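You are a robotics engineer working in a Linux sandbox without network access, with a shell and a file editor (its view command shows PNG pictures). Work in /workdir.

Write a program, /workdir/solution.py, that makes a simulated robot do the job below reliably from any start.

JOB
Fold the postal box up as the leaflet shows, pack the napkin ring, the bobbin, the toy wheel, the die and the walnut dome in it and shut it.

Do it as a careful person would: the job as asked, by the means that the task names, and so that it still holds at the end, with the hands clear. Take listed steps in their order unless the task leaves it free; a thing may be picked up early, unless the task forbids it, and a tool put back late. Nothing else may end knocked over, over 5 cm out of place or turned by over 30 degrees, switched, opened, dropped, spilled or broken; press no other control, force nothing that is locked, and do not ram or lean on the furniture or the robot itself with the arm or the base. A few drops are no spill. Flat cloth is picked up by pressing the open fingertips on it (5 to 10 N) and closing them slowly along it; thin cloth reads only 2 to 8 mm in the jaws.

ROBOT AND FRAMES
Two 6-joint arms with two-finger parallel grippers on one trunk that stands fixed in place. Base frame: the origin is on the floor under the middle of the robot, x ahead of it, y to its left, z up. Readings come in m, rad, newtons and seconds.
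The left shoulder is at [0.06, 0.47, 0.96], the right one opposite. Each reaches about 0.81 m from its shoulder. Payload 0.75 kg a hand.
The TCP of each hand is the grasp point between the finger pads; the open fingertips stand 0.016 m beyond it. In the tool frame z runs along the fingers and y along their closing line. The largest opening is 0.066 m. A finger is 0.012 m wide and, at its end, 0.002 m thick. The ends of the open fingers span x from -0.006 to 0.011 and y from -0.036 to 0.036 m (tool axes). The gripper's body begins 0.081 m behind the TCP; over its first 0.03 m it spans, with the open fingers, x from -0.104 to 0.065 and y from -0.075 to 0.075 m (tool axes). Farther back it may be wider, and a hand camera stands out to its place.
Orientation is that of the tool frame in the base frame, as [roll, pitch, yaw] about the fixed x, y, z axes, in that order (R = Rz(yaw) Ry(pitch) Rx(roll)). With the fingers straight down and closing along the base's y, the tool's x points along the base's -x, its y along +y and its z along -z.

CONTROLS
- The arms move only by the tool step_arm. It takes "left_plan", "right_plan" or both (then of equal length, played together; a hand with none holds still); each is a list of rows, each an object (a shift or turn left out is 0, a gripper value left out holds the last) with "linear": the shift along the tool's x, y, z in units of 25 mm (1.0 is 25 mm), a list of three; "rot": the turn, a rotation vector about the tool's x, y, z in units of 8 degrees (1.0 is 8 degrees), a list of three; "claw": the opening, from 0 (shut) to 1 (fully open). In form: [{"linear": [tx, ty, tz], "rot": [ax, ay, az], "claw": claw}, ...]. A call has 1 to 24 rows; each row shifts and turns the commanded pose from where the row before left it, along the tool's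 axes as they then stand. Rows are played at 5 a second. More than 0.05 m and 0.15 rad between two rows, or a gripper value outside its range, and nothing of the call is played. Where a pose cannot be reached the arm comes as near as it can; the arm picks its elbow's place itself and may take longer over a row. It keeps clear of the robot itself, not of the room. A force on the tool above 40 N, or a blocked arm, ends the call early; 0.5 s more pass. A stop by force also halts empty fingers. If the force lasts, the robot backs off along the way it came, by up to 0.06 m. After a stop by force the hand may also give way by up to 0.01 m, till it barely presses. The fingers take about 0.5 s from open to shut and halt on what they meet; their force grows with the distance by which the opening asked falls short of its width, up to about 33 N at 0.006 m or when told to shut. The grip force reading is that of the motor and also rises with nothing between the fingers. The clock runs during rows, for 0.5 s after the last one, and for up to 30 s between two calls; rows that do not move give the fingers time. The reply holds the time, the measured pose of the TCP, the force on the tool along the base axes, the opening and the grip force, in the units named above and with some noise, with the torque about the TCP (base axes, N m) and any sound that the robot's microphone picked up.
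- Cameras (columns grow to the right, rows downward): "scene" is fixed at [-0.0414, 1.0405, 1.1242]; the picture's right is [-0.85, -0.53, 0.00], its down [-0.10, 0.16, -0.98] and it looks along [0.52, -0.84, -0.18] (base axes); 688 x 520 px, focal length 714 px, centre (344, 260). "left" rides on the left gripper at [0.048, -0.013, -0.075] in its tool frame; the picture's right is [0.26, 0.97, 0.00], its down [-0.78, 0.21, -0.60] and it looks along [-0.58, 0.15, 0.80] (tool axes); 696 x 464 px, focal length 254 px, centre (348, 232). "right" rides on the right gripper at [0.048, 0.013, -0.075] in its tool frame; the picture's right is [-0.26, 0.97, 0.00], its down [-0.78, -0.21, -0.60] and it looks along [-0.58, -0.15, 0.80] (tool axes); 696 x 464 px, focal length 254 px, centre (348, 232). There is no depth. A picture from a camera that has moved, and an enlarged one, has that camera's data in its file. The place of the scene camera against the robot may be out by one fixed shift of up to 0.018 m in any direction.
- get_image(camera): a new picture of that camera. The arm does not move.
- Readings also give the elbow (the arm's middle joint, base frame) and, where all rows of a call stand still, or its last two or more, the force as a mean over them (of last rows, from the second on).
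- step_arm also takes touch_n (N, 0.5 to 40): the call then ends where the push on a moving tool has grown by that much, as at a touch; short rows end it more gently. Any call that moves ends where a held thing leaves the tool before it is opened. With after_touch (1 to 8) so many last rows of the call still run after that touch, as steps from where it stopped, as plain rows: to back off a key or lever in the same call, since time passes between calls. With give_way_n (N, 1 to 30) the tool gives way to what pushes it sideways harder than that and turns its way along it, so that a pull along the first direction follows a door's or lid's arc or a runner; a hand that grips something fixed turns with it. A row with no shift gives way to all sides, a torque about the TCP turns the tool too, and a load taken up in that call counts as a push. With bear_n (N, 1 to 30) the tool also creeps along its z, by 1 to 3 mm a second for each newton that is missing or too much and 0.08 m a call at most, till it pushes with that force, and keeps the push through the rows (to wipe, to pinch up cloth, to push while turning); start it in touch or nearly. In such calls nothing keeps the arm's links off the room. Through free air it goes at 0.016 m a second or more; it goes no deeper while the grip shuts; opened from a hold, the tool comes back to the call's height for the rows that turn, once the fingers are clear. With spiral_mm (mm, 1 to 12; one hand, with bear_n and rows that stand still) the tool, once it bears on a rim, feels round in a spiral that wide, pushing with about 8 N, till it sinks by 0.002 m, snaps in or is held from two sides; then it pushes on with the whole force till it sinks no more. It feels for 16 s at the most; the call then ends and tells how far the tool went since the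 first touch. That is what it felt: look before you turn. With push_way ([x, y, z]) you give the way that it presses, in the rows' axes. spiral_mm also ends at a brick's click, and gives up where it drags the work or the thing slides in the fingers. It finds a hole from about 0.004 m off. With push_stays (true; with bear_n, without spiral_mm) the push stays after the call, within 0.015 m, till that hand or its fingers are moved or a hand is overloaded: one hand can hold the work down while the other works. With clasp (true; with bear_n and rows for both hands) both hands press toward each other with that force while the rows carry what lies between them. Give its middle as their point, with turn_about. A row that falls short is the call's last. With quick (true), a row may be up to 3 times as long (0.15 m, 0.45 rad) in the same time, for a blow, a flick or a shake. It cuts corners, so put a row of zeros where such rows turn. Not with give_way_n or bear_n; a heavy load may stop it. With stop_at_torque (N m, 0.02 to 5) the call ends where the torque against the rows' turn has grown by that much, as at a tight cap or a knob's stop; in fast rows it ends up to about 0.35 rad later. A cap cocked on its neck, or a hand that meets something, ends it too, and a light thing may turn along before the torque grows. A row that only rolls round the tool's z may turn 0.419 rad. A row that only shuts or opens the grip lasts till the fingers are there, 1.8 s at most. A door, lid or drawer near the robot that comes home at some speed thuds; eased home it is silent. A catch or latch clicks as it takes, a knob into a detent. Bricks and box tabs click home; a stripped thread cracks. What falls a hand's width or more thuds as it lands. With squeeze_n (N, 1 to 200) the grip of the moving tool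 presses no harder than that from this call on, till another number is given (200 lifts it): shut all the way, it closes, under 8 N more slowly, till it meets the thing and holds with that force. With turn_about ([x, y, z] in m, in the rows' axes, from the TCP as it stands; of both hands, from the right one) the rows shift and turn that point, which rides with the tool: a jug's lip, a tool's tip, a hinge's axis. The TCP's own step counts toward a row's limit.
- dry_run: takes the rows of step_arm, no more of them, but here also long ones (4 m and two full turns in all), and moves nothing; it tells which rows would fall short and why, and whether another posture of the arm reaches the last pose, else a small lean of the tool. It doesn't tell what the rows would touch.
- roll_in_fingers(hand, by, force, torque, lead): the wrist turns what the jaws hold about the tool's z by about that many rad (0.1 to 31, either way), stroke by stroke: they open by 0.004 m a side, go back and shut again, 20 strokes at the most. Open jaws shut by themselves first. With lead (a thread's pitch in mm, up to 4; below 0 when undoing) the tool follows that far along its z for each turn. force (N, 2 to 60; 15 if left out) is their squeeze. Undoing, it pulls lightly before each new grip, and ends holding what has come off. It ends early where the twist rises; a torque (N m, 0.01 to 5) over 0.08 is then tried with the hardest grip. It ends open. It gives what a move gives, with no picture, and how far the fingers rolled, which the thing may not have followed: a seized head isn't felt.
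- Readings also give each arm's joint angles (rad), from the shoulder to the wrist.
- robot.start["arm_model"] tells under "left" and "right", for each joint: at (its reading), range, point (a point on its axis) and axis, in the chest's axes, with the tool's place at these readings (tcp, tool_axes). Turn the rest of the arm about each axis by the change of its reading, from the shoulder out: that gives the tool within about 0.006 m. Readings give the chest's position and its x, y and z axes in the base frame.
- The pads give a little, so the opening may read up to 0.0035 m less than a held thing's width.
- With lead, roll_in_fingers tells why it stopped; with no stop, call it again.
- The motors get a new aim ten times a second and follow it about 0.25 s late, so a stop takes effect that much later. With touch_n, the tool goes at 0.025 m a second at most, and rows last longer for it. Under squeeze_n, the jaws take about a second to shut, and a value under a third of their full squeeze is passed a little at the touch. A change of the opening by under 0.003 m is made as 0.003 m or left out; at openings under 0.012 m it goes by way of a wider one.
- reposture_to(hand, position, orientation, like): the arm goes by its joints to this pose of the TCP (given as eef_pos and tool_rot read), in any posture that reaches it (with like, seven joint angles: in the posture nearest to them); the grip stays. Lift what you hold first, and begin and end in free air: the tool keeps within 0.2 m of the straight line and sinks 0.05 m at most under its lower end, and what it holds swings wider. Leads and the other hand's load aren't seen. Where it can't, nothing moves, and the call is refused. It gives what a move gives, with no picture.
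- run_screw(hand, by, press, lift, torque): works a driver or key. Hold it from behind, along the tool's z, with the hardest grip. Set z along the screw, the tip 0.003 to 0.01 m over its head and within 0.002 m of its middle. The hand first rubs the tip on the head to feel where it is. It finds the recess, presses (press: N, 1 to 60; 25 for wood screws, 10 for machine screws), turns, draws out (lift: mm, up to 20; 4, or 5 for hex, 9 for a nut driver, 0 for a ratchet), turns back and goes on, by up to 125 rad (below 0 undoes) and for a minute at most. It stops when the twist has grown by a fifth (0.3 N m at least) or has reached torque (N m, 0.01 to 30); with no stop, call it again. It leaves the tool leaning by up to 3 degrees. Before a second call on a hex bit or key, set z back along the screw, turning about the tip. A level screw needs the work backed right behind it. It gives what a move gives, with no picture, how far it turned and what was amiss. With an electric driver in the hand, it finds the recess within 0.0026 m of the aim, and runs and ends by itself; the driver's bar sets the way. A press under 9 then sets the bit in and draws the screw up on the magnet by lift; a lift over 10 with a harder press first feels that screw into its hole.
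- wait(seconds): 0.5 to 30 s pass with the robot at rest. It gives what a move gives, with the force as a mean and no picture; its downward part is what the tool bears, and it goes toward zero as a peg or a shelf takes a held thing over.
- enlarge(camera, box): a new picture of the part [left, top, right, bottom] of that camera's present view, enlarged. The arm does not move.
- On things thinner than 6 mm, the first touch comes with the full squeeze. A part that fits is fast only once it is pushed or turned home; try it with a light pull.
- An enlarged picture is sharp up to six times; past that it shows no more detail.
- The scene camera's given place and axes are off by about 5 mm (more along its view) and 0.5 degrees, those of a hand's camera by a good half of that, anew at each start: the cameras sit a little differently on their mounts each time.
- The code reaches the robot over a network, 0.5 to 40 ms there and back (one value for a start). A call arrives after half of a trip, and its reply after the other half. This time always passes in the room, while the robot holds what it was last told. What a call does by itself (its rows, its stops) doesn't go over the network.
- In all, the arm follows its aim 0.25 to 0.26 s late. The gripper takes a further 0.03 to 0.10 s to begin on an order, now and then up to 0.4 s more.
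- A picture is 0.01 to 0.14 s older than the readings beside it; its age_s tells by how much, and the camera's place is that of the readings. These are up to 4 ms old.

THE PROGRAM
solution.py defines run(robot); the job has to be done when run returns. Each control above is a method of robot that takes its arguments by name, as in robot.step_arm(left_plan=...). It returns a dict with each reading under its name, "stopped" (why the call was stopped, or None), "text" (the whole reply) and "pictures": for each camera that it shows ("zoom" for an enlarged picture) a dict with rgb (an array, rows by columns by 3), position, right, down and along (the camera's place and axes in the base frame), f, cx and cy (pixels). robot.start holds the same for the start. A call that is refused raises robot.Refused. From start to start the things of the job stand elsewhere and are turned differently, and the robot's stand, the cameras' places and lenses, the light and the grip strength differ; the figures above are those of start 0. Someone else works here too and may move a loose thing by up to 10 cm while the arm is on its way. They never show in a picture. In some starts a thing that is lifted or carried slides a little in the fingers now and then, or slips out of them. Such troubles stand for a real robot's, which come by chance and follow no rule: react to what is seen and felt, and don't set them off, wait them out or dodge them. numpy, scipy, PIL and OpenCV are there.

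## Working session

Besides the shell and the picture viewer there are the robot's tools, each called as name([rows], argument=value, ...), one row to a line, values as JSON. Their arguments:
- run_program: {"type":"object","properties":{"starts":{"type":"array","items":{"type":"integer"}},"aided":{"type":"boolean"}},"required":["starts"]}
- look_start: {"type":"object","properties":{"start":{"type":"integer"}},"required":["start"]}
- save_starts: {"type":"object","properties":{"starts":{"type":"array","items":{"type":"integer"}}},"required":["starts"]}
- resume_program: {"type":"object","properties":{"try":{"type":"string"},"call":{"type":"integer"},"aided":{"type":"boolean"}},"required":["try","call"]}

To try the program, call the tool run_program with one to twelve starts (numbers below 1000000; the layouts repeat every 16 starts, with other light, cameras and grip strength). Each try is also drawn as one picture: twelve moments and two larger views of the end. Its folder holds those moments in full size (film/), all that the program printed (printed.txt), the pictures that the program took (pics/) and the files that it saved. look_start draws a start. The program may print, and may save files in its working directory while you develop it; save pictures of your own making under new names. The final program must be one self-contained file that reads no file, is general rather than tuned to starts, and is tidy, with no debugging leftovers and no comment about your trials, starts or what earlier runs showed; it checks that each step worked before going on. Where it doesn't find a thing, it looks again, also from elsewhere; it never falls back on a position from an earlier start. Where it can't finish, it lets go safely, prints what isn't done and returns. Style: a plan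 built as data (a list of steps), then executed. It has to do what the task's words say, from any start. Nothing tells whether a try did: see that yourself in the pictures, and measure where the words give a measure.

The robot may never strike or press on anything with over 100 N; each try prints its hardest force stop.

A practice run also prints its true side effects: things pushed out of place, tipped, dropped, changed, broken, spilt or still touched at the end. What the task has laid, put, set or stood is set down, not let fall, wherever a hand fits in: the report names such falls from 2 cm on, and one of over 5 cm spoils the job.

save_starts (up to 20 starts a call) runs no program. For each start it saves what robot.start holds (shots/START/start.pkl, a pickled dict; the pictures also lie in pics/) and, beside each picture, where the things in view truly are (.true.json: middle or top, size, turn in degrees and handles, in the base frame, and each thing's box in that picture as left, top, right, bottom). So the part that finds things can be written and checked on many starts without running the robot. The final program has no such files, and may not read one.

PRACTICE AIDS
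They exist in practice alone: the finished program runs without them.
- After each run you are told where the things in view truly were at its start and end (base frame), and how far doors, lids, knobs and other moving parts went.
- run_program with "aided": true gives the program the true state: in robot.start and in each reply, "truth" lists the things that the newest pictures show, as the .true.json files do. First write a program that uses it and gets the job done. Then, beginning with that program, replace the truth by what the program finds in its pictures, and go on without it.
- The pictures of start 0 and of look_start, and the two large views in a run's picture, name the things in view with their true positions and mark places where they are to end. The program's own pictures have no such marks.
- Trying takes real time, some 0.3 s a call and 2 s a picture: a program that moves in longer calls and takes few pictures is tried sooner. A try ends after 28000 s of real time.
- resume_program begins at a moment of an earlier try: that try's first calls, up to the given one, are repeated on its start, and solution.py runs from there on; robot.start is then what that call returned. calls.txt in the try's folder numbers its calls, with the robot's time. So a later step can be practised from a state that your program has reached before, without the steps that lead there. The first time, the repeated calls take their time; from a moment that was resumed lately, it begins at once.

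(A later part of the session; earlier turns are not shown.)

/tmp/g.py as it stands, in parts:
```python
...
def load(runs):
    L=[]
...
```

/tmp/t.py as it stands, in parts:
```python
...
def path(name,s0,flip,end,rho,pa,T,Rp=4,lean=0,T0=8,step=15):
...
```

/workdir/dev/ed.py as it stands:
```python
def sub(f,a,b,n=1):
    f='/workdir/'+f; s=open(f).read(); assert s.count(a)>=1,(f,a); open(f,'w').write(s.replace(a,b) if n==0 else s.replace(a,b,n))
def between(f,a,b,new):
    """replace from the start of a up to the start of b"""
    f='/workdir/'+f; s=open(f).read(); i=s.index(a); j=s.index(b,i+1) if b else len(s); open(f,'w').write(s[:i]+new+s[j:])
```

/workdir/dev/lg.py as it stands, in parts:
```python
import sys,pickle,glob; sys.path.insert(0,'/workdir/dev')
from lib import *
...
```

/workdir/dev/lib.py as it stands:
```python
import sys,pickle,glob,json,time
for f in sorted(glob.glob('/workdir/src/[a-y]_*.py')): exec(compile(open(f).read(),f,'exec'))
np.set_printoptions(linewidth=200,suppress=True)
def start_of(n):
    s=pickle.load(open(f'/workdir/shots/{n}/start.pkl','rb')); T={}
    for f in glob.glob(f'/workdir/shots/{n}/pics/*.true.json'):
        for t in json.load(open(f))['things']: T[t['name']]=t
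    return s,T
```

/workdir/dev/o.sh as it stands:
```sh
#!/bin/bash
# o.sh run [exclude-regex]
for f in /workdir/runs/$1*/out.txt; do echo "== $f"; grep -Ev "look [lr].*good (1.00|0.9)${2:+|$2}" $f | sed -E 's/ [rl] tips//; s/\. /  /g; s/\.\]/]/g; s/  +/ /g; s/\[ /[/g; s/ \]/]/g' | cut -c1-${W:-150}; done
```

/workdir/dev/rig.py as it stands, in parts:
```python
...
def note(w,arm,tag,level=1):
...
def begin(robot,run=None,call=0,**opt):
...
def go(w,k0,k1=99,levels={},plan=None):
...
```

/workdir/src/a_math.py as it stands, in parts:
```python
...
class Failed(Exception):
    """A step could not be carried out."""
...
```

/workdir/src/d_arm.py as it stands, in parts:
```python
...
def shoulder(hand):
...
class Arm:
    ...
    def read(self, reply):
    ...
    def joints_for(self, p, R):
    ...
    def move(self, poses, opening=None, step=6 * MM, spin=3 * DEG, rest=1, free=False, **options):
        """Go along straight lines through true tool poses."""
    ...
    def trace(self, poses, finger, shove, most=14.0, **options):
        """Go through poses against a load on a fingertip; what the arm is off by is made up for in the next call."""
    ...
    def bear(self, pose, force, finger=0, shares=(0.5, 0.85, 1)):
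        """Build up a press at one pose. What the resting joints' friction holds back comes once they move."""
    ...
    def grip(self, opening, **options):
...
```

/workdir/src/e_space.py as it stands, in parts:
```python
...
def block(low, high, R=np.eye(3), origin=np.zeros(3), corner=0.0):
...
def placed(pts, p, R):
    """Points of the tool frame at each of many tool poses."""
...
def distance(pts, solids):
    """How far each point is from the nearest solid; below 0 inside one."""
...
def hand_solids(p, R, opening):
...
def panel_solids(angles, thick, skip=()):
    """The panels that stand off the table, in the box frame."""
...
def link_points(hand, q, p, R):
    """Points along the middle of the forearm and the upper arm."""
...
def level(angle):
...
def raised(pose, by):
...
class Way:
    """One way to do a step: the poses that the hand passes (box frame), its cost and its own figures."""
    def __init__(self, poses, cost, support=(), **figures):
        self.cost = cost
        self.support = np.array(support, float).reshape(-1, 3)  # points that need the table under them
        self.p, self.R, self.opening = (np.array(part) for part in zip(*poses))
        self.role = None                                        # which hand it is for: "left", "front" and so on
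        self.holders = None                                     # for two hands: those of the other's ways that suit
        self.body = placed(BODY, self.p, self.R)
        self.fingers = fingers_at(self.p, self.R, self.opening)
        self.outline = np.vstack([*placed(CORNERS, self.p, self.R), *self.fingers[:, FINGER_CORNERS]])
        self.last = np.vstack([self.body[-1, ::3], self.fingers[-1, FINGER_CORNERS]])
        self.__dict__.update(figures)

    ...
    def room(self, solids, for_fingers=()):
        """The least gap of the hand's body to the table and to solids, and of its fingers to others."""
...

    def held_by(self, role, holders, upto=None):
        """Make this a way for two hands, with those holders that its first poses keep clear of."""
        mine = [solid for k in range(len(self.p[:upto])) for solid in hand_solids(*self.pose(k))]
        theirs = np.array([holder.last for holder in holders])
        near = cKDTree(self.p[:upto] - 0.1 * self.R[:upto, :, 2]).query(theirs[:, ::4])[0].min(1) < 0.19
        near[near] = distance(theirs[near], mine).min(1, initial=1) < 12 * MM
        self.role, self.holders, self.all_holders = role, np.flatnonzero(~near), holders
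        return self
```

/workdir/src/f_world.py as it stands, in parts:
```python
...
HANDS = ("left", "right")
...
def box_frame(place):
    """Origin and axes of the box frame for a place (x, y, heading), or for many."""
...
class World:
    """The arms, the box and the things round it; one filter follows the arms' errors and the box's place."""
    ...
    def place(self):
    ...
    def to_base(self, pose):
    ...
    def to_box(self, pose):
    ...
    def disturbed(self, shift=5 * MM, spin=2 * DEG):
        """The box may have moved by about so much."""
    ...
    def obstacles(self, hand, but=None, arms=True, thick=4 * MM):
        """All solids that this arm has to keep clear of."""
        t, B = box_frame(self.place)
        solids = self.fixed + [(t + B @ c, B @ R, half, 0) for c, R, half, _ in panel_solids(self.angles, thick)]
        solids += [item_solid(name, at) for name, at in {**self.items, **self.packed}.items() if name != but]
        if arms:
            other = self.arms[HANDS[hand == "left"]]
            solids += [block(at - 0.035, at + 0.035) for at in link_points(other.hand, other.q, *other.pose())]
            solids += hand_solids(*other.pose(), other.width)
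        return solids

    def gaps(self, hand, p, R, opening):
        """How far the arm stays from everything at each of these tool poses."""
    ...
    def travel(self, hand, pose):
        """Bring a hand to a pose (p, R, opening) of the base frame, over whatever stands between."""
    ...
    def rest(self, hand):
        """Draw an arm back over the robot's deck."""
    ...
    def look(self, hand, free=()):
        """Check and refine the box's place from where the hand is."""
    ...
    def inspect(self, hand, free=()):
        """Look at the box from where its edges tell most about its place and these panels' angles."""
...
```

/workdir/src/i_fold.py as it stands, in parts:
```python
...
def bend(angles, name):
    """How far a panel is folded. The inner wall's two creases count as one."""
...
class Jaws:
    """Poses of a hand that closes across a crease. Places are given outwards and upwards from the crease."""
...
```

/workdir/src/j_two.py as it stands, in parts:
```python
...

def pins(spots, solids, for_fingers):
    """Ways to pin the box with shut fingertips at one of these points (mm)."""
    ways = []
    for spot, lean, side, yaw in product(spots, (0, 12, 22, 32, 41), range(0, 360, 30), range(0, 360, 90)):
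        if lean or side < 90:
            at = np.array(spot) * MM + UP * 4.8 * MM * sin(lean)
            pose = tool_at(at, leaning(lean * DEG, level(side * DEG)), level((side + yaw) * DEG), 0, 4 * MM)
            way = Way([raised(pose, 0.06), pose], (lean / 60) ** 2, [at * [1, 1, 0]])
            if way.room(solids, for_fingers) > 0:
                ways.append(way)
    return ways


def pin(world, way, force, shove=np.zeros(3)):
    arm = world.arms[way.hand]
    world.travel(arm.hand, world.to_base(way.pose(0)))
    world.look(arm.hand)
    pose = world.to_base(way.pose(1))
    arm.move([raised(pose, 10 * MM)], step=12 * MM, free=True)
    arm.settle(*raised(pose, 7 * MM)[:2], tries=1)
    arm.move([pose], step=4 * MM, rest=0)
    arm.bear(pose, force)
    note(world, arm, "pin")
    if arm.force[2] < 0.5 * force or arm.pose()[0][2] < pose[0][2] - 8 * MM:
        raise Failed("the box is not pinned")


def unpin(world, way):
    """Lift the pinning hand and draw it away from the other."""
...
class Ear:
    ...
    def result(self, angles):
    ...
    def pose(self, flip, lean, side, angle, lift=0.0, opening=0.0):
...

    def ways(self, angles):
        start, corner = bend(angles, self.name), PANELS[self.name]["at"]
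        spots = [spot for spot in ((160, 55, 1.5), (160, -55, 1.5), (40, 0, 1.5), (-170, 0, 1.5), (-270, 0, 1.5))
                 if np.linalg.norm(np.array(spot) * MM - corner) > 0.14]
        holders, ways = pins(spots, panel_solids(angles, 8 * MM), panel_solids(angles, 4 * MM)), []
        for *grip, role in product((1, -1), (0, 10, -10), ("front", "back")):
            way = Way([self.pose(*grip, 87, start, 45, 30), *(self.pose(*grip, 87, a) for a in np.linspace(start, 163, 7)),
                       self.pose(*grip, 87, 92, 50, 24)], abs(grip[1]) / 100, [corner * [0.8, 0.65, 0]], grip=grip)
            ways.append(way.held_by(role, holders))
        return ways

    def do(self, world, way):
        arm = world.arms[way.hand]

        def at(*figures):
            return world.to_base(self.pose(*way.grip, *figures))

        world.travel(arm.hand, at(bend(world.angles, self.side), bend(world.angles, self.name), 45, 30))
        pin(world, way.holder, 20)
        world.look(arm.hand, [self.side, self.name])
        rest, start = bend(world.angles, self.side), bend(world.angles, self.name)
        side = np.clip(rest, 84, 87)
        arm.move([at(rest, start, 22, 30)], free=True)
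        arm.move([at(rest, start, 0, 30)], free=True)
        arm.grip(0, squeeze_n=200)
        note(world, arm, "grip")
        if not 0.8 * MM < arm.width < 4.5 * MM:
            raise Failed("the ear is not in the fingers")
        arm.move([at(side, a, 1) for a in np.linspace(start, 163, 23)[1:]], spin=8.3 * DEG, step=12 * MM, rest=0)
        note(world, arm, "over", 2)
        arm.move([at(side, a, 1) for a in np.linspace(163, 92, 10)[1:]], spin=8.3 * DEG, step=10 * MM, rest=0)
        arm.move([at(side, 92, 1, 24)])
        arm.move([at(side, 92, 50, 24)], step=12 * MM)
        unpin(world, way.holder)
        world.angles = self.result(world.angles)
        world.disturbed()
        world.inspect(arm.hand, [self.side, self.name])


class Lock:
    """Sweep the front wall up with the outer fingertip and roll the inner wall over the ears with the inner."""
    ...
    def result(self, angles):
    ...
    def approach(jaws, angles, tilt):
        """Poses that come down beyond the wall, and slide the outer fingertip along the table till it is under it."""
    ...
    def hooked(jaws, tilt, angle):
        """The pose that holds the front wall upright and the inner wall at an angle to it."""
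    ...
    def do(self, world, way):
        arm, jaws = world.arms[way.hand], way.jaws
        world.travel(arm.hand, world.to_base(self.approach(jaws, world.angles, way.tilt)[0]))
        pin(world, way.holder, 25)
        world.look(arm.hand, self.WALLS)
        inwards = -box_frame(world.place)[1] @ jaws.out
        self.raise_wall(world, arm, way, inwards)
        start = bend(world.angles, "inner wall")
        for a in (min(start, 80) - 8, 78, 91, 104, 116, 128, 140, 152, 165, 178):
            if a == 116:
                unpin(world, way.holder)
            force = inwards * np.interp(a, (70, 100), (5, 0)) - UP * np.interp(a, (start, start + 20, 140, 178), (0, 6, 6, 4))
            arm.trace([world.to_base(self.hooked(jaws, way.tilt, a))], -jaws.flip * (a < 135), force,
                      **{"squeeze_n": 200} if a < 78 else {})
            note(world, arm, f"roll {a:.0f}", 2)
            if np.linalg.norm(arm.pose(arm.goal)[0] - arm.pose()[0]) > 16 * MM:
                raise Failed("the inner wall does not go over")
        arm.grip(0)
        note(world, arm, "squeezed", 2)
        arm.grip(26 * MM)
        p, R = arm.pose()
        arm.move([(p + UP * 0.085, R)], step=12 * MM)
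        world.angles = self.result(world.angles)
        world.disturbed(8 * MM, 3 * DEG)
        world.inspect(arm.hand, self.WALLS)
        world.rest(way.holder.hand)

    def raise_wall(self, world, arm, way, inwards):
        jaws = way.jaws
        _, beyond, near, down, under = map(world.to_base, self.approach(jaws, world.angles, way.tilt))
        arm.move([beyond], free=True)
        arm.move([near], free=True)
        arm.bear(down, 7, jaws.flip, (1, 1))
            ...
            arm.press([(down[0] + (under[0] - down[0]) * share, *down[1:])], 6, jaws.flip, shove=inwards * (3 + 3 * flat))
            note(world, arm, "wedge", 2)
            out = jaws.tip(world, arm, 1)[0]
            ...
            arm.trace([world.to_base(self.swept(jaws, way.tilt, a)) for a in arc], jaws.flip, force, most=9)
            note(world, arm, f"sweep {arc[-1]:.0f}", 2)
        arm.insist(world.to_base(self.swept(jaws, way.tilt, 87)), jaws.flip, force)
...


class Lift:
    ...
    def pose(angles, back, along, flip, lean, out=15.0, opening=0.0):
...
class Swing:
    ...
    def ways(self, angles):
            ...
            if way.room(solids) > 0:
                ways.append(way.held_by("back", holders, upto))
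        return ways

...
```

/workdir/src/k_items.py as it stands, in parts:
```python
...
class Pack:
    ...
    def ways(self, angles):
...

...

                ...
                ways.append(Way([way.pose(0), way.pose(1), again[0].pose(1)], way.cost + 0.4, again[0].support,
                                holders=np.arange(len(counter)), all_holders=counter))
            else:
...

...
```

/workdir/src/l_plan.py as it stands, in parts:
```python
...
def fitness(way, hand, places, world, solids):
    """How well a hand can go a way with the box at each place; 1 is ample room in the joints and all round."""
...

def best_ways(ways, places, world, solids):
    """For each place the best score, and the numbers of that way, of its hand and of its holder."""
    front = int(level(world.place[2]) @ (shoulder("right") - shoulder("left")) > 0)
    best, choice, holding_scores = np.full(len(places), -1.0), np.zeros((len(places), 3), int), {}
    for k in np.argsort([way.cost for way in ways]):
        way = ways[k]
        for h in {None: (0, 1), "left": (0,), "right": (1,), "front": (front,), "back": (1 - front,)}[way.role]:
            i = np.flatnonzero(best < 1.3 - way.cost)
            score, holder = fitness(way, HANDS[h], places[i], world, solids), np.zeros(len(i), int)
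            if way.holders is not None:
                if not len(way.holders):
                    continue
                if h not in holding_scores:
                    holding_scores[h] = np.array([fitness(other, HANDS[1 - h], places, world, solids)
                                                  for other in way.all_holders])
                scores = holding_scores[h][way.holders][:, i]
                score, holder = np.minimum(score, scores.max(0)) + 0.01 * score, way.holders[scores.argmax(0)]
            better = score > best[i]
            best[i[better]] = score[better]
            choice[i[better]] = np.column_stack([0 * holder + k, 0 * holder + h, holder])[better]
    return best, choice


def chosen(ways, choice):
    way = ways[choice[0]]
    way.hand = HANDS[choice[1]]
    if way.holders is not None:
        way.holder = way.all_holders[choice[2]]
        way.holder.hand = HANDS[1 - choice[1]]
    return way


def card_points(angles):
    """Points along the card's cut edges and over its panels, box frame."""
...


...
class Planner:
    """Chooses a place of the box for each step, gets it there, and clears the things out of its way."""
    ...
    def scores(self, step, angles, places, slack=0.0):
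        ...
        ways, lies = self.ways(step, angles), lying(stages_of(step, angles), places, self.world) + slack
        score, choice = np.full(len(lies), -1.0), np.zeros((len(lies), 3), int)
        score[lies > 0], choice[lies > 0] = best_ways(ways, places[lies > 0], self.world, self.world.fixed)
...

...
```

```bash
cd /workdir; sed -n 150,174p src/k_items.py; python - <<'E'
import sys; sys.path.insert(0,'/workdir/dev')
from ed import *
f='src/e_space.py'
sub(f,"self.holders = None                                     # for two hands: those of the other's ways that suit","self.helpers = []                                       # for each task of the other hand: its ways, and which suit")
between(f,'    def held_by','ZZZ' and None,'''    def held_by(self, role, holders, during=slice(None)):
        """Give the other hand a task, to be done in one of those ways that these poses keep clear of."""
        mine = [solid for k in np.arange(len(self.p))[during] for solid in hand_solids(*self.pose(k))]
        theirs = np.array([holder.last for holder in holders])
        near = cKDTree(self.p[during] - 0.1 * self.R[during, :, 2]).query(theirs[:, ::4])[0].min(1) < 0.19
        near[near] = distance(theirs[near], mine).min(1, initial=1) < 12 * MM
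        self.role, self.helpers = role, [*self.helpers, (holders, np.flatnonzero(~near))]
        return self
''')
f='src/l_plan.py'
between(f,'def best_ways','def card_points','''def best_ways(ways, places, world, solids):
    """For each place the best score, and the numbers of that way, of its hand and of the other hand's ways."""
    front = int(level(world.place[2]) @ (shoulder("right") - shoulder("left")) > 0)
    best, choice, known = np.full(len(places), -1.0), np.zeros((len(places), 4), int), {}
    for k in np.argsort([way.cost for way in ways]):
        way = ways[k]
        if not all(len(suit) for _, suit in way.helpers):
            continue
        for h in {None: (0, 1), "left": (0,), "right": (1,), "front": (front,), "back": (1 - front,)}[way.role]:
            i = np.flatnonzero(best < 1.3 - way.cost)
            score, picked = fitness(way, HANDS[h], places[i], world, solids), np.tile([k, h, 0, 0], (len(i), 1))
            for n, (holders, suit) in enumerate(way.helpers):
                if (h, n) not in known:
                    known[h, n] = np.array([fitness(other, HANDS[1 - h], places, world, solids) for other in holders])
                scores = known[h, n][suit][:, i]
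                score, picked[:, 2 + n] = np.minimum(score, scores.max(0)) + 0.01 * score, suit[scores.argmax(0)]
            better = score > best[i]
            best[i[better]], choice[i[better]] = score[better], picked[better]
    return best, choice


def chosen(ways, choice):
    way = ways[choice[0]]
    way.hand, way.holders = HANDS[choice[1]], [holders[k] for (holders, _), k in zip(way.helpers, choice[2:])]
    for holder in way.holders:
        holder.hand = HANDS[1 - choice[1]]
    return way


''')
sub(f,'np.zeros((len(lies), 3), int)','np.zeros((len(lies), 4), int)')
sub('src/k_items.py','holders=np.arange(len(counter)), all_holders=counter','helpers=[(counter, np.arange(len(counter)))]')
f='src/j_two.py'
sub(f,'way.holder.hand','way.holders[0].hand',0); sub(f,'way.holder,','way.holders[0],',0); sub(f,'way.holder)','way.holders[0])',0)
sub(f,'holders, upto))','holders, slice(upto)))')
sub(f,'def pins(spots, solids, for_fingers):\n    """Ways to pin the box with shut fingertips at one of these points (mm)."""','def pins(spots, solids, for_fingers, sides=range(0, 360, 30)):\n    """Ways to pin the box with shut fingertips at one of these points (mm), leaning to one of these sides."""')
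sub(f,'(0, 12, 22, 32, 41), range(0, 360, 30), range','(0, 12, 22, 32, 41), sides, range')
sub(f,'if lean or side < 90:','if lean or side < sides[0] + 90:')
between(f,'    def ways(self, angles):\n        solids = panel_solids(angles, 8 * MM)\n        holders = pins([(0, 0, 1.5), (-20','    def raise_wall','''    def ways(self, angles):
        solids, ways = panel_solids(angles, 8 * MM), []
        holders = pins([(0, 0, 1.5), (-20, 0, 1.5)], solids, panel_solids(angles, 4 * MM))
        pressers = pins([(81.2, v, 47.5) for v in (-62, 62)], solids, (), (90, 270))
        for tilt, along, flip, lean in product((-45, -37), (0, 22, -22), (1, -1), range(-36, 37, 9)):
            jaws = Jaws("front wall", angles, along, flip, lean)
            down, roll = self.approach(jaws, angles, tilt), [self.hooked(jaws, tilt, a) for a in (55, 105, 135, 178)]
            way = Way([*down[:2], down[-1], *roll, raised(roll[-1], 0.06)],
                      (lean / 55) ** 2 + (tilt + 45) / 40 + abs(along) / 300, [jaws.at], jaws=jaws, tilt=tilt)
            if way.room(solids) > 0:
                ways.append(way.held_by("front", holders, slice(5)).held_by("front", pressers, slice(6, 7)))
        return ways

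    def do(self, world, way):
        arm, jaws, (holder, presser) = world.arms[way.hand], way.jaws, way.holders
        world.travel(arm.hand, world.to_base(self.approach(jaws, world.angles, way.tilt)[0]))
        pin(world, holder, 25)
        world.look(arm.hand, self.WALLS)
        inwards = -box_frame(world.place)[1] @ jaws.out
        self.raise_wall(world, arm, way, inwards)
        start = bend(world.angles, "inner wall")
        for a in (min(start, 80) - 8, 78, 91, 104, 116, 128, 140, 152, 168):
            if a == 116:
                unpin(world, holder)
            force = inwards * np.interp(a, (70, 100), (5, 0)) - UP * np.interp(a, (start, start + 20), (0, 5))
            arm.trace([world.to_base(self.hooked(jaws, way.tilt, a))], -jaws.flip * (a < 135), force, squeeze_n=12)
            note(world, arm, f"roll {a:.0f}")
            if np.linalg.norm(arm.pose(arm.goal)[0] - arm.pose()[0]) > 16 * MM:
                raise Failed("the inner wall does not go over")
        world.angles = {**self.result(world.angles), "wall top": 48 * DEG, "inner wall": 120 * DEG}
        world.place[:2] += (inwards * (2.5 - jaws.tip(world, arm, 1)[0]) * MM)[:2]
        world.disturbed(2 * MM, DEG)
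        pin(world, presser, 27)
        note(world, arm, "pressed", 2)
        arm.grip(0, squeeze_n=200)
        note(world, arm, "squeezed", 2)
        world.arms[presser.hand].bear(world.to_base(presser.pose(1)), 30, shares=(1,))
        note(world, world.arms[presser.hand], "pressed", 2)
        arm.grip(26 * MM)
        note(world, arm, "open", 2)
        unpin(world, presser)
        p, R = arm.pose()
        arm.move([(p + UP * 0.085, R)], step=12 * MM)
        world.angles = self.result(world.angles)
        world.disturbed(8 * MM, 3 * DEG)
        world.rest(holder.hand)
        world.inspect(arm.hand, self.WALLS)

''')
E
cat > /tmp/t6.py <<'E'
import sys,pickle,time; sys.path.insert(0,'/workdir/dev')
from lib import *
class R: pass
d,arms,last,true,k=pickle.load(open('/workdir/runs/071_start3/mark489.pkl','rb'))
w=World.__new__(World); w.__dict__.update(d)
P=Planner(w); t=time.time(); s=Lock()
ways,score,choice=P.scores(s,w.angles,np.vstack([w.place,P.places]),0.5) if 0 else (None,None,None)
ways=s.ways(w.angles); print(len(ways),time.time()-t,sum(len(x.helpers[1][1])>0 for x in ways))
pl=np.vstack([w.place,P.places]); sc,ch=best_ways(ways,pl,w,w.fixed); print(time.time()-t,(sc>.3).sum(),len(sc))
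for i in (0,sc.argmax()):
    y=chosen(ways,ch[i]); print(pl[i],sc[i],y.hand,y.jaws.at,y.jaws.flip,y.jaws.lean,y.tilt,[(h.p[1].round(3),h.R[1].T.round(2).tolist(),h.cost) for h in y.holders])
E
python /tmp/t6.py
```

```text
        def clear(at, floor):
            poses = [(lean, (p, R, (ITEMS[self.name][0] + 8) * MM)) for lean in LEANS
                     for p, R in zip(*holding(self.name, at, lean, YAWS[::2], floor))]
            found = [Way([raised(pose, 0.06), pose], (lean / 70) ** 2, [(*at, 0)], lean=lean) for lean, pose in poses]
            return [way for way in found if way.room(walls) > 6 * MM and way.room((), others) > MM]

        counter = clear(self.COUNTER, -HALF)
        for way, hand in product(clear(self.slot, HALF), HANDS):
            again = [other for other in counter if other.lean == way.lean and np.allclose(other.R, way.R)]
            if (hand, way.lean) in self.direct:
                ways.append(copy(way))
            elif again and abs(way.lean) < 30:
                ways.append(Way([way.pose(0), way.pose(1), again[0].pose(1)], way.cost + 0.4, again[0].support,
                                holders=np.arange(len(counter)), all_holders=counter))
            else:
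                continue
            ways[-1].role = hand
        return ways

    def do(self, world, way, planner):
        to = world.to_base((np.r_[self.slot, 0], np.eye(3)))[0]
        if (transport(world, self.name, picks(world, self.name), to, TABLE + 2 * HALF) or [0])[0] < ENOUGH / 2:
            planner.bring_nearer(self.name, to)
        carry(world, self.name, to, self.slot)
108 1.2713851928710938 76
2.475986957550049 120 674
[ 0.31486664 -0.16006371  0.77122936] 0.8430108723599634 left [0.0867 0.022  0.    ] 1 -27 -45 [(array([-0.021, -0.002,  0.018]), [[0.5, 0.87, -0.0], [0.87, -0.5, 0.0], [-0.0, -0.0, -1.0]], 0.0), (array([ 0.078, -0.072,  0.063]), [[1.0, -0.0, 0.0], [-0.0, -0.75, -0.66], [0.0, 0.66, -0.75]], 0.46694444444444444)]
[ 0.3019346  -0.17465537  0.98066887] 1.005486997245179 left [0.0867 0.022  0.    ] 1 -27 -45 [(array([-0.021, -0.002,  0.018]), [[0.5, 0.87, -0.0], [0.87, -0.5, 0.0], [-0.0, -0.0, -1.0]], 0.0), (array([ 0.081, -0.071,  0.063]), [[0.0, 0.93, 0.37], [1.0, -0.0, -0.0], [0.0, 0.37, -0.93]], 0.13444444444444442)]
```

```bash
cd /workdir; cat > solution.py <<'E'
import sys; sys.path.insert(0,'/workdir/dev')
from rig import *
def run(robot):
    w,k=begin(robot,'071_start3',489,maxfails=0); go(w,k,13,levels={12:2})
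E
sed -i 's/note(world, arm, "wedge", 2)/note(world, arm, "wedge")/; s/note(world, arm, f"sweep {arc\[-1\]:.0f}", 2)/note(world, arm, f"sweep {arc[-1]:.0f}")/' src/j_two.py
```

```text
(no output)
```

resume_program(try="071_start3", call=489, aided=true)

```text
start 3: the program ran to its end; ended at 936 s after 5 calls; force stops 0; side effects: none; picture: runs/077_start3/film.png
truly, at the start (base frame, m): postal box middle [0.255, -0.203, 0.741], turned 140.0 degrees; napkin ring middle [0.468, 0.046, 0.754], turned -119.0 degrees; postal box inside top [0.254, -0.204, 0.743], turned 140.0 degrees; bobbin middle [0.523, 0.001, 0.756], turned -124.0 degrees; toy wheel middle [0.474, -0.061, 0.75], turned -117.0 degrees; die middle [0.605, -0.07, 0.755], turned -96.0 degrees; walnut dome middle [0.562, -0.12, 0.754], turned -128.0 degrees; leaflet middle [0.421, -0.423, 0.873], turned -136.0 degrees; postal box left side middle [0.334, -0.269, 0.741], turned to 0.0 degrees (shut 90.0, open 0.0); postal box left back ear middle [0.265, -0.352, 0.741], turned to 0.0 degrees (shut 90.0, open 0.0); postal box left front ear middle [0.405, -0.184, 0.741], turned to -0.0 degrees (shut 90.0, open 0.0); postal box right front ear middle [0.247, -0.052, 0.741], turned to -0.0 degrees (shut 90.0, open 0.0); postal box inner wall middle [0.356, -0.082, 0.741], turned to 0.0 degrees (shut 90.0, open 0.0); postal box wall top middle [0.34, -0.101, 0.741], turned to 0.0 degrees (shut 90.0, open 0.0); postal box back wall middle [0.185, -0.286, 0.741], turned to -0.0 degrees (shut 90.0, open 0.0); postal box left lid wing middle [0.189, -0.427, 0.741], turned to 0.0 degrees (shut 90.0, open 0.0)
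truly, at the end (base frame, m): postal box middle [0.312, -0.155, 0.742], turned 135.0 degrees; napkin ring middle [0.598, 0.047, 0.754], turned -134.0 degrees; postal box inside top [0.311, -0.156, 0.743], turned 135.0 degrees; bobbin middle [0.684, -0.182, 0.756], turned 161.0 degrees; toy wheel middle [0.578, -0.185, 0.75], turned -132.0 degrees; die middle [0.605, -0.07, 0.755], turned -96.0 degrees; walnut dome middle [0.627, -0.126, 0.754], turned -129.0 degrees; postal box inner wall middle [0.414, -0.053, 0.763], turned to 42.5 degrees (shut 90.0, open 0.0); postal box right front ear middle [0.334, -0.051, 0.766], turned to 77.6 degrees (shut 90.0, open 0.0); postal box front wall middle [0.388, -0.078, 0.742], turned to -0.0 degrees (shut 90.0, open 0.0); postal box left front ear middle [0.414, -0.134, 0.766], turned to 80.7 degrees (shut 90.0, open 0.0); postal box right side middle [0.252, -0.095, 0.763], turned to 83.0 degrees (shut 90.0, open 0.0); postal box left side middle [0.371, -0.214, 0.763], turned to 83.7 degrees (shut 90.0, open 0.0); postal box right back ear middle [0.207, -0.174, 0.766], turned to 80.2 degrees (shut 90.0, open 0.0); postal box left back ear middle [0.293, -0.258, 0.765], turned to 81.9 degrees (shut 90.0, open 0.0); postal box back wall middle [0.235, -0.231, 0.742], turned to -0.0 degrees (shut 90.0, open 0.0)
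truly, parts that move: postal box left side turns from 90 (shut) to 0 (open) degrees: 0 at the start, 0 to 83.7 on the way, 83.7 at the end; postal box left back ear turns from 90 (shut) to 0 (open) degrees: 0 at the start, 0 to 81.9 on the way, 81.9 at the end; postal box left front ear turns from 90 (shut) to 0 (open) degrees: -0 at the start, -0 to 80.7 on the way, 80.7 at the end; postal box right front ear turns from 90 (shut) to 0 (open) degrees: -0 at the start, -0 to 77.6 on the way, 77.6 at the end; postal box inner wall turns from 90 (shut) to 0 (open) degrees: 0 at the start, 0 to 42.5 on the way, 42.5 at the end; postal box wall top turns from 90 (shut) to 0 (open) degrees: 0 at the start, 0 to 22.4 on the way, 22.4 at the end; postal box back wall turns from 90 (shut) to 0 (open) degrees: -0 at the start, -0 to -0 on the way, -0 at the end; postal box left lid wing turns from 90 (shut) to 0 (open) degrees: 0 at the start, 0 to 0 on the way, 0 at the end
```

```bash
cd /workdir; W=170 dev/o.sh 077 'zzzz' | head -80
```

```text
== /workdir/runs/077_start3/out.txt
MARK 489 0s 0s [12] lock the front wall
 route from [0.109 0.336] 44 -> here left cost 0.31 score 0.84 {'tilt': -45} (1, -27)
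Trying to lock the front wall: the right arm has no free way.
Traceback (most recent call last):
 File "/workdir/dev/rig.py", line 101, in go
 OPT['step']=k; OPT['level']=levels.get(k,1); mark(w,k,plan[k].what); carry_out(w,P,plan[k:])
 ~~~~~~~~~^^^^^^^^^^^^^^
 File "/workdir/src/m_run.py", line 40, in carry_out
 world.find_box()
 ~~~~~~~~~~~~~~^^
 File "/workdir/dev/rig.py", line 72, in find_box
 if OPT['fails']>OPT.get('maxfails',2): raise SystemExit
 ^^^^^^^^^^^^^^^^
SystemExit
```

```bash
cd /workdir; cat >> /tmp/t6.py <<'E'
w.arms={}
for k,(h,a) in enumerate(arms.items()):
    A=Arm.__new__(Arm); A.__dict__.update(a); A.errors=w.x[18*k:18*k+18]; w.arms[h]=A
y=chosen(ways,ch[0]); A=w.arms['left']; B=w.arms['right']
A.q=A.goal=A.joints_for(*w.to_base(y.pose(0))[:2]); A.width=.066
for h in y.holders:
  for k in (0,1):
    p,R,o=w.to_base(h.pose(k)); print(w.gaps('right',p[None],R[None],.066),w.gaps('right',p[None],R[None],.004),B.joints_for(p,R).round(2))
p,R=B.pose(); print(w.gaps('right',p[None],R[None],.066),B.q.round(2),w.to_box((p,R))[0],y.p[0])
E
python /tmp/t6.py | tail -5
```

```text
[0.03007939] [0.04686741] [0.87 0.34 1.96 0.07 0.83 2.2 ]
[0.003] [0.003] [0.87 0.49 1.98 0.07 0.66 2.2 ]
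[0.03524573] [0.05026533] [0.44 0.69 1.35 0.75 1.41 2.59]
[-0.00180118] [0.00462773] [0.44 0.8  1.37 0.77 1.31 2.51]
[0.00862515] [ 1.15  0.87  0.72 -0.31  1.68 -1.72] [0.12889567 0.09236761 0.17299852] [0.15204127 0.02681358 0.09147707]
```

```bash
cd /workdir; python - <<'E'
import sys; sys.path.insert(0,'/workdir/dev')
from ed import *
f='src/f_world.py'
sub(f,'''        if arms:
            other = self.arms[HANDS[hand == "left"]]
            solids += [block(at - 0.035, at + 0.035) for at in link_points(other.hand, other.q, *other.pose())]
            solids += hand_solids(*other.pose(), other.width)
        return solids
''','''        return solids + self.other_arm(hand) * arms

    def other_arm(self, hand):
        other = self.arms[HANDS[hand == "left"]]
        links = link_points(other.hand, other.q, *other.pose())
        return [block(at - 0.035, at + 0.035) for at in links] + hand_solids(*other.pose(), other.width)

    def crowded(self, hand, pose):
        """Whether the other arm is in the way of a hand that goes to this pose."""
        return distance(placed(BODY, *pose[:2]), self.other_arm(hand)).min() < 0.05
''')
f='src/j_two.py'
sub(f,'def pin(world, way, force, shove=np.zeros(3)):','''def take_places(world, way, pose, force):
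    """Bring the working hand to its first pose and pin the box with the other."""
    holder = way.holders[0]
    above = world.to_base(holder.pose(0))
    if world.crowded(way.hand, pose) and world.crowded(holder.hand, above):
        world.rest(holder.hand)
    elif world.crowded(way.hand, pose):
        world.travel(holder.hand, above)
    world.travel(way.hand, pose)
    pin(world, holder, force)


def pin(world, way, force):''')
import re
s=open('/workdir/'+f).read()
s,n=re.subn(r'        world\.travel\(arm\.hand, (.*)\)\n        pin\(world, (?:way\.holders\[0\]|holder), (\d+)\)',r'        take_places(world, way, \1, \2)',s); print(n)
open('/workdir/'+f,'w').write(s)
E
```

```text
4
```

resume_program(try="071_start3", call=489, aided=true)

```text
start 3: the program ran to its end; ended at 1014 s after 60 calls; force stops 0; side effects: none; picture: runs/078_start3/film.png
truly, at the start (base frame, m): postal box middle [0.255, -0.203, 0.741], turned 140.0 degrees; napkin ring middle [0.468, 0.046, 0.754], turned -119.0 degrees; postal box inside top [0.254, -0.204, 0.743], turned 140.0 degrees; bobbin middle [0.523, 0.001, 0.756], turned -124.0 degrees; toy wheel middle [0.474, -0.061, 0.75], turned -117.0 degrees; die middle [0.605, -0.07, 0.755], turned -96.0 degrees; walnut dome middle [0.562, -0.12, 0.754], turned -128.0 degrees; leaflet middle [0.421, -0.423, 0.873], turned -136.0 degrees; postal box left side middle [0.334, -0.269, 0.741], turned to 0.0 degrees (shut 90.0, open 0.0); postal box left back ear middle [0.265, -0.352, 0.741], turned to 0.0 degrees (shut 90.0, open 0.0); postal box left front ear middle [0.405, -0.184, 0.741], turned to -0.0 degrees (shut 90.0, open 0.0); postal box right front ear middle [0.247, -0.052, 0.741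], turned to -0.0 degrees (shut 90.0, open 0.0); postal box inner wall middle [0.356, -0.082, 0.741], turned to 0.0 degrees (shut 90.0, open 0.0); postal box wall top middle [0.34, -0.101, 0.741], turned to 0.0 degrees (shut 90.0, open 0.0); postal box back wall middle [0.185, -0.286, 0.741], turned to -0.0 degrees (shut 90.0, open 0.0); postal box left lid wing middle [0.189, -0.427, 0.741], turned to 0.0 degrees (shut 90.0, open 0.0)
truly, at the end (base frame, m): postal box middle [0.311, -0.148, 0.741], turned 135.0 degrees; napkin ring middle [0.598, 0.047, 0.754], turned -134.0 degrees; postal box inside top [0.31, -0.149, 0.743], turned 135.0 degrees; bobbin middle [0.684, -0.182, 0.756], turned 161.0 degrees; toy wheel middle [0.578, -0.185, 0.75], turned -132.0 degrees; die middle [0.605, -0.07, 0.755], turned -96.0 degrees; walnut dome middle [0.627, -0.126, 0.754], turned -129.0 degrees; postal box wall top middle [0.37, -0.088, 0.785], turned to 82.9 degrees (shut 90.0, open 0.0); postal box right front ear middle [0.331, -0.05, 0.764], turned to 89.5 degrees (shut 90.0, open 0.0); postal box inner wall middle [0.367, -0.091, 0.764], turned to 96.1 degrees (shut 90.0, open 0.0); postal box front wall middle [0.372, -0.086, 0.763], turned to 89.4 degrees (shut 90.0, open 0.0); postal box right side middle [0.253, -0.09, 0.763], turned to 88.8 degrees (shut 90.0, open 0.0); postal box right back ear middle [0.208, -0.169, 0.763], turned to 80.0 degrees (shut 90.0, open 0.0); postal box left side middle [0.369, -0.205, 0.763], turned to 88.8 degrees (shut 90.0, open 0.0); postal box left back ear middle [0.291, -0.25, 0.763], turned to 81.8 degrees (shut 90.0, open 0.0); postal box back wall middle [0.235, -0.225, 0.741], turned to -0.0 degrees (shut 90.0, open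 0.0)
truly, parts that move: postal box left side turns from 90 (shut) to 0 (open) degrees: 0 at the start, 0 to 89.4 on the way, 88.8 at the end; postal box left back ear turns from 90 (shut) to 0 (open) degrees: 0 at the start, 0 to 81.9 on the way, 81.8 at the end; postal box left front ear turns from 90 (shut) to 0 (open) degrees: -0 at the start, -0 to 92.3 on the way, 89.5 at the end; postal box right front ear turns from 90 (shut) to 0 (open) degrees: -0 at the start, -0 to 93.1 on the way, 89.5 at the end; postal box inner wall turns from 90 (shut) to 0 (open) degrees: 0 at the start, 0 to 129.6 on the way, 96.1 at the end; postal box wall top turns from 90 (shut) to 0 (open) degrees: 0 at the start, 0 to 83 on the way, 82.9 at the end; postal box back wall turns from 90 (shut) to 0 (open) degrees: -0 at the start, -0.3 to 0.5 on the way, -0 at the end; postal box left lid wing turns from 90 (shut) to 0 (open) degrees: 0 at the start, 0 to 0 on the way, 0 at the end
```

```bash
cd /workdir; W=170 dev/o.sh 078 'zzzz' | head -80
```

```text
== /workdir/runs/078_start3/out.txt
MARK 489 0s 0s [12] lock the front wall
 route from [0.109 0.336] 44 -> here left cost 0.31 score 0.84 {'tilt': -45} (1, -27)
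 496 look r n 76 good 0.75 dx [2.3 -0.1 0.1] err [1.6 -6] -0.9 
 501 pin: [-18.4 -0.1 0.1] [-21.6 1.7 0.2] lag [-0 -0.8 1.3] F [0 0 24] w 3.7/4.0 sq 0
 502 look l n 111 good 0.47 dx [-0.4 -1.2 0.9] err [1.7 -6] -0.9 {'front wall': (-2, 0), 'wall top': (23, 22), 'inner wall': (43, 42)}
 505 low: [143.4 22 0.6] [96.9 22.4 46.5] lag [-0.7 -0.2 1.9] F [2 1 8] w 65.3/66.0 sq 0
 507 wedge: [138.6 22.3 0.4] [92.3 21.6 47.2] lag [-4.8 0 1.7] F [15 10 18] w 65.8/66.0 sq 0
 508 wedge: [121.5 23.2 0.5] [74.6 23.4 46.9] lag [2.5 -1.2 1.8] F [5 3 -2] w 66.0/66.0 sq 0
 509 wedge: [113.1 22.3 0.3] [66.4 22.6 46.9] lag [0.6 -0.5 1.9] F [7 2 -0] w 66.0/66.0 sq 0
 510 sweep 40: [104.5 24.2 14.6] [58 24.3 61.5] lag [4.5 -2.1 5.5] F [2 -6 -9] w 66.0/66.0 sq 0
 511 sweep 68: [96.5 26 21.6] [49.6 25.9 68] lag [2.2 -3.8 6.6] F [4 -3 -6] w 66.0/66.0 sq 0
 512 sweep 83: [89.3 26.3 25.5] [42.5 26 72.1] lag [2.4 -3.9 4.4] F [6 2 -6] w 66.0/66.0 sq 1
 513 sweep 86: [87.9 23.2 29.5] [41.3 23.2 76.1] lag [2.2 -1.2 0.6] F [5 0 -4] w 66.0/66.0 sq 0
 514 upright: [88 22.7 30.1] [41.3 22.8 76.7] lag [1.7 -0.8 0.1] F [5 2 -4] w 66.0/66.0 sq 0
 T 515 {right front ear: 93, front wall: 91, left side: 82, right side: 80}
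 516 roll 57: [91.7 23.4 36.6] [52.8 24.2 75.1] lag [2.2 -1.7 -1.3] F [1 -4 -4] w 54.7/41.6 sq 1
 517 roll 78: [95.6 19.8 33] [56.8 20.3 64.3] lag [-4.3 1.9 -4.1] F [3 2 1] w 49.9/45.3 sq 10
 518 roll 91: [99.9 19.3 31.2] [61 18.7 54.3] lag [-9.3 2.8 -1.7] F [5 6 2] w 45.3/42.4 sq 10
 519 roll 104: [98.9 19.5 31.4] [58.6 18.6 47.8] lag [-7.6 2.7 -2] F [2 -1 -0] w 43.5/39.2 sq 10
 521 roll 116: [91.8 22.2 32.1] [50.3 21.8 42.2] lag [0.7 -0 -2.8] F [2 7 8] w 42.8/35.9 sq 10
 522 roll 128: [91.1 23.2 27] [52.1 23 29.7] lag [1.6 -1.1 3] F [1 3 3] w 39.1/32.3 sq 10
 523 roll 140: [93 24.1 27.3] [54.8 23.6 24.1] lag [1.1 -1.8 3] F [1 5 5] w 38.4/28.6 sq 10
 524 roll 152: [93.2 21.5 26.3] [55.6 21.4 23.3] lag [2.6 0.4 -1.2] F [-3 -1 6] w 37.7/24.3 sq 9
 525 roll 168: [93 21 25.2] [55.8 21.2 22.2] lag [6.1 0.7 -5.4] F [-4 -0 8] w 37.3/17.1 sq 9
 T 528 {inner wall: 128, front wall: 90, right front ear: 90, wall top: 36, left front ear: 90, right side: 89, left side: 89, box: (0.31, -0.144, 44.0, 1)}
 look: no fit
 STOP 533 stopped in row 1 (left hand): the held thing left the tool; the commanded pose is now the measured one
 535 pin: [78.4 -62.4 45.6] [78.4 -61.2 46.6] lag [2.4 -0.4 4.4] F [-3 2 22] w 1.6/4.0 sq 0
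 535 pressed: [89.2 21 25.2] [52 21.2 22.2] lag [6.1 0.7 -5.4] F [-4 -0 8] w 37.3/17.1 sq 9
 T 536 {inner wall: 100, wall top: 71, left side: 88}
 537 squeezed: [88.1 26.7 6.1] [79.1 26.5 5.3] lag [-6.6 -4.3 12.5] F [1 1 0] w 9.0/0.0 sq 33
 T 538 {inner wall: 109, front wall: 91, wall top: 72, right side: 88, box: (0.311, -0.147, 46.0, 0)}
 539 pressed: [78.3 -63.1 45.4] [78.3 -62.1 46.3] lag [2.6 0.5 4.6] F [-2 1 25] w 1.4/4.0 sq 0
 T 540 {inner wall: 108, front wall: 90}
 SOUND 541 heard: click, click
 541 open: [96.7 26.1 7.2] [70.8 25.8 4.7] lag [-6.7 -3.7 12.3] F [-1 -2 -0] w 26.0/26.0 sq 0
 T 542 {inner wall: 96, wall top: 83, left side: 89, right side: 89}
 T 549 {front wall: 89}
MARK 549 1014s 68s [13] end
```

```bash
cd /workdir; python dev/lg.py 078 525 542 | cut -c1-150; python - <<'E'
import pickle
for e in pickle.load(open('/workdir/runs/078_start3/log.pkl','rb')):
    if e['n']==533: print(e['r']['stopped'])
E
python -c "
import cv2;a=cv2.imread('/workdir/runs/078_start3/p0528.png');b=cv2.imread('/workdir/runs/078_start3/p0536.png');import numpy as np;cv2.imwrite('/tmp/a.png',np.hstack([a,b]))"
```

```text
525 l trace 2 q [ 1.18  0.94  1.08 -0.41  0.75  0.62] miss [-9  3  8 -5 -2  1] aim-q [-11  21   0  -9   3 -10] s [-1  1  1 -1 -1  1] b [  5 -14 -13] F
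526 r swing 19 q [0.43 0.32 1.36 0.75 1.41 2.59] miss [  6   1 -13   4  -3   9] aim-q [  7  17 -23  -6   6  16] s [-1  1 -1  1  1  1] b [ 4 -5 -3] F [
527 r swing 9 q [0.44 0.69 1.34 0.76 1.42 2.6 ] miss [ 3 -1  1 -2 -4  2] aim-q [  4  14  -9 -12   5   9] s [-1  1 -1  1  1  1] b [ 4 -5 -3] F [-1  0  
529 r move 6 q [0.44 0.79 1.36 0.77 1.32 2.52] miss [ 1 -5 -1 -2  2  9] aim-q [  5  11   2 -12  -3  10] s [-1  1  1  1 -1 -1] b [ 6 -4 -3] F [1 1 1]
530 r move 2 q [0.44 0.79 1.36 0.77 1.32 2.52] miss [ 1 -1 -3 -1 -3  5] aim-q [  6  11  -3 -11  -5  13] s [-1  1  1  1 -1 -1] b [ 7 -7 -6] F [0 0 1]
531 r move 2 q [0.44 0.8  1.36 0.77 1.31 2.51] miss [-1  0 -3 -2  6  2] aim-q [  5  13  -5 -12   2  11] s [-1  1  1  1 -1 -1] b [ 7 -7 -9] F [ 1 -1  4
532 r press 1 q [0.44 0.8  1.36 0.77 1.3  2.51] miss [-3  0 -3  3 10  3] aim-q [  3  33  -6 -37   0  13] s [-1  0  0  1 -1 -1] b [ 7 -7 -9] F [ 1  0 1
533 r press 1 q [0.44 0.8  1.36 0.76 1.3  2.51] miss [-4  0 -3  7  8  7] aim-q [  1  49  -3 -51  -3  18] s [-1  0  0  1 -1 -1] b [ 7 -7 -9] F [0 0 6]
534 r press 1 q [0.45 0.8  1.36 0.75 1.31 2.52] miss [-8 -2  2 21  5 -7] aim-q [ -4  53  -3 -37   4  10] s [-1  1 -1  1  1  1] b [ 7 -7 -9] F [-4  1 1
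535 r press 1 q [0.44 0.81 1.35 0.75 1.32 2.52] miss [ -6 -11   8  21  -4  -9] aim-q [ -6  55   8 -33  -6   2] s [-1  1 -1  1  1  1] b [ 7 -7 -9] F [-
537 l do 2 q [ 1.17  0.96  1.1  -0.42  0.75  0.64] miss [  5 -18  -6   4  -4 -18] aim-q [  3   0 -14   0   1 -29] s [-1  1  1 -1 -1  1] b [  5 -14 -13
539 r press 1 q [0.44 0.81 1.35 0.75 1.32 2.52] miss [ -4 -11   9  21  -6  -2] aim-q [ -8  62  16 -26 -16  -1] s [-1  1 -1  1  1  1] b [ 7 -7 -9] F [-
541 l do 2 q [ 1.17  0.96  1.1  -0.42  0.74  0.63] miss [  5 -18  -6   7   1 -11] aim-q [  3   0 -14   3   6 -22] s [-1  1  1 -1 -1  1] b [  5 -14 -13
stopped in row 1 (left hand): the held thing left the tool; the commanded pose is now the measured one
```

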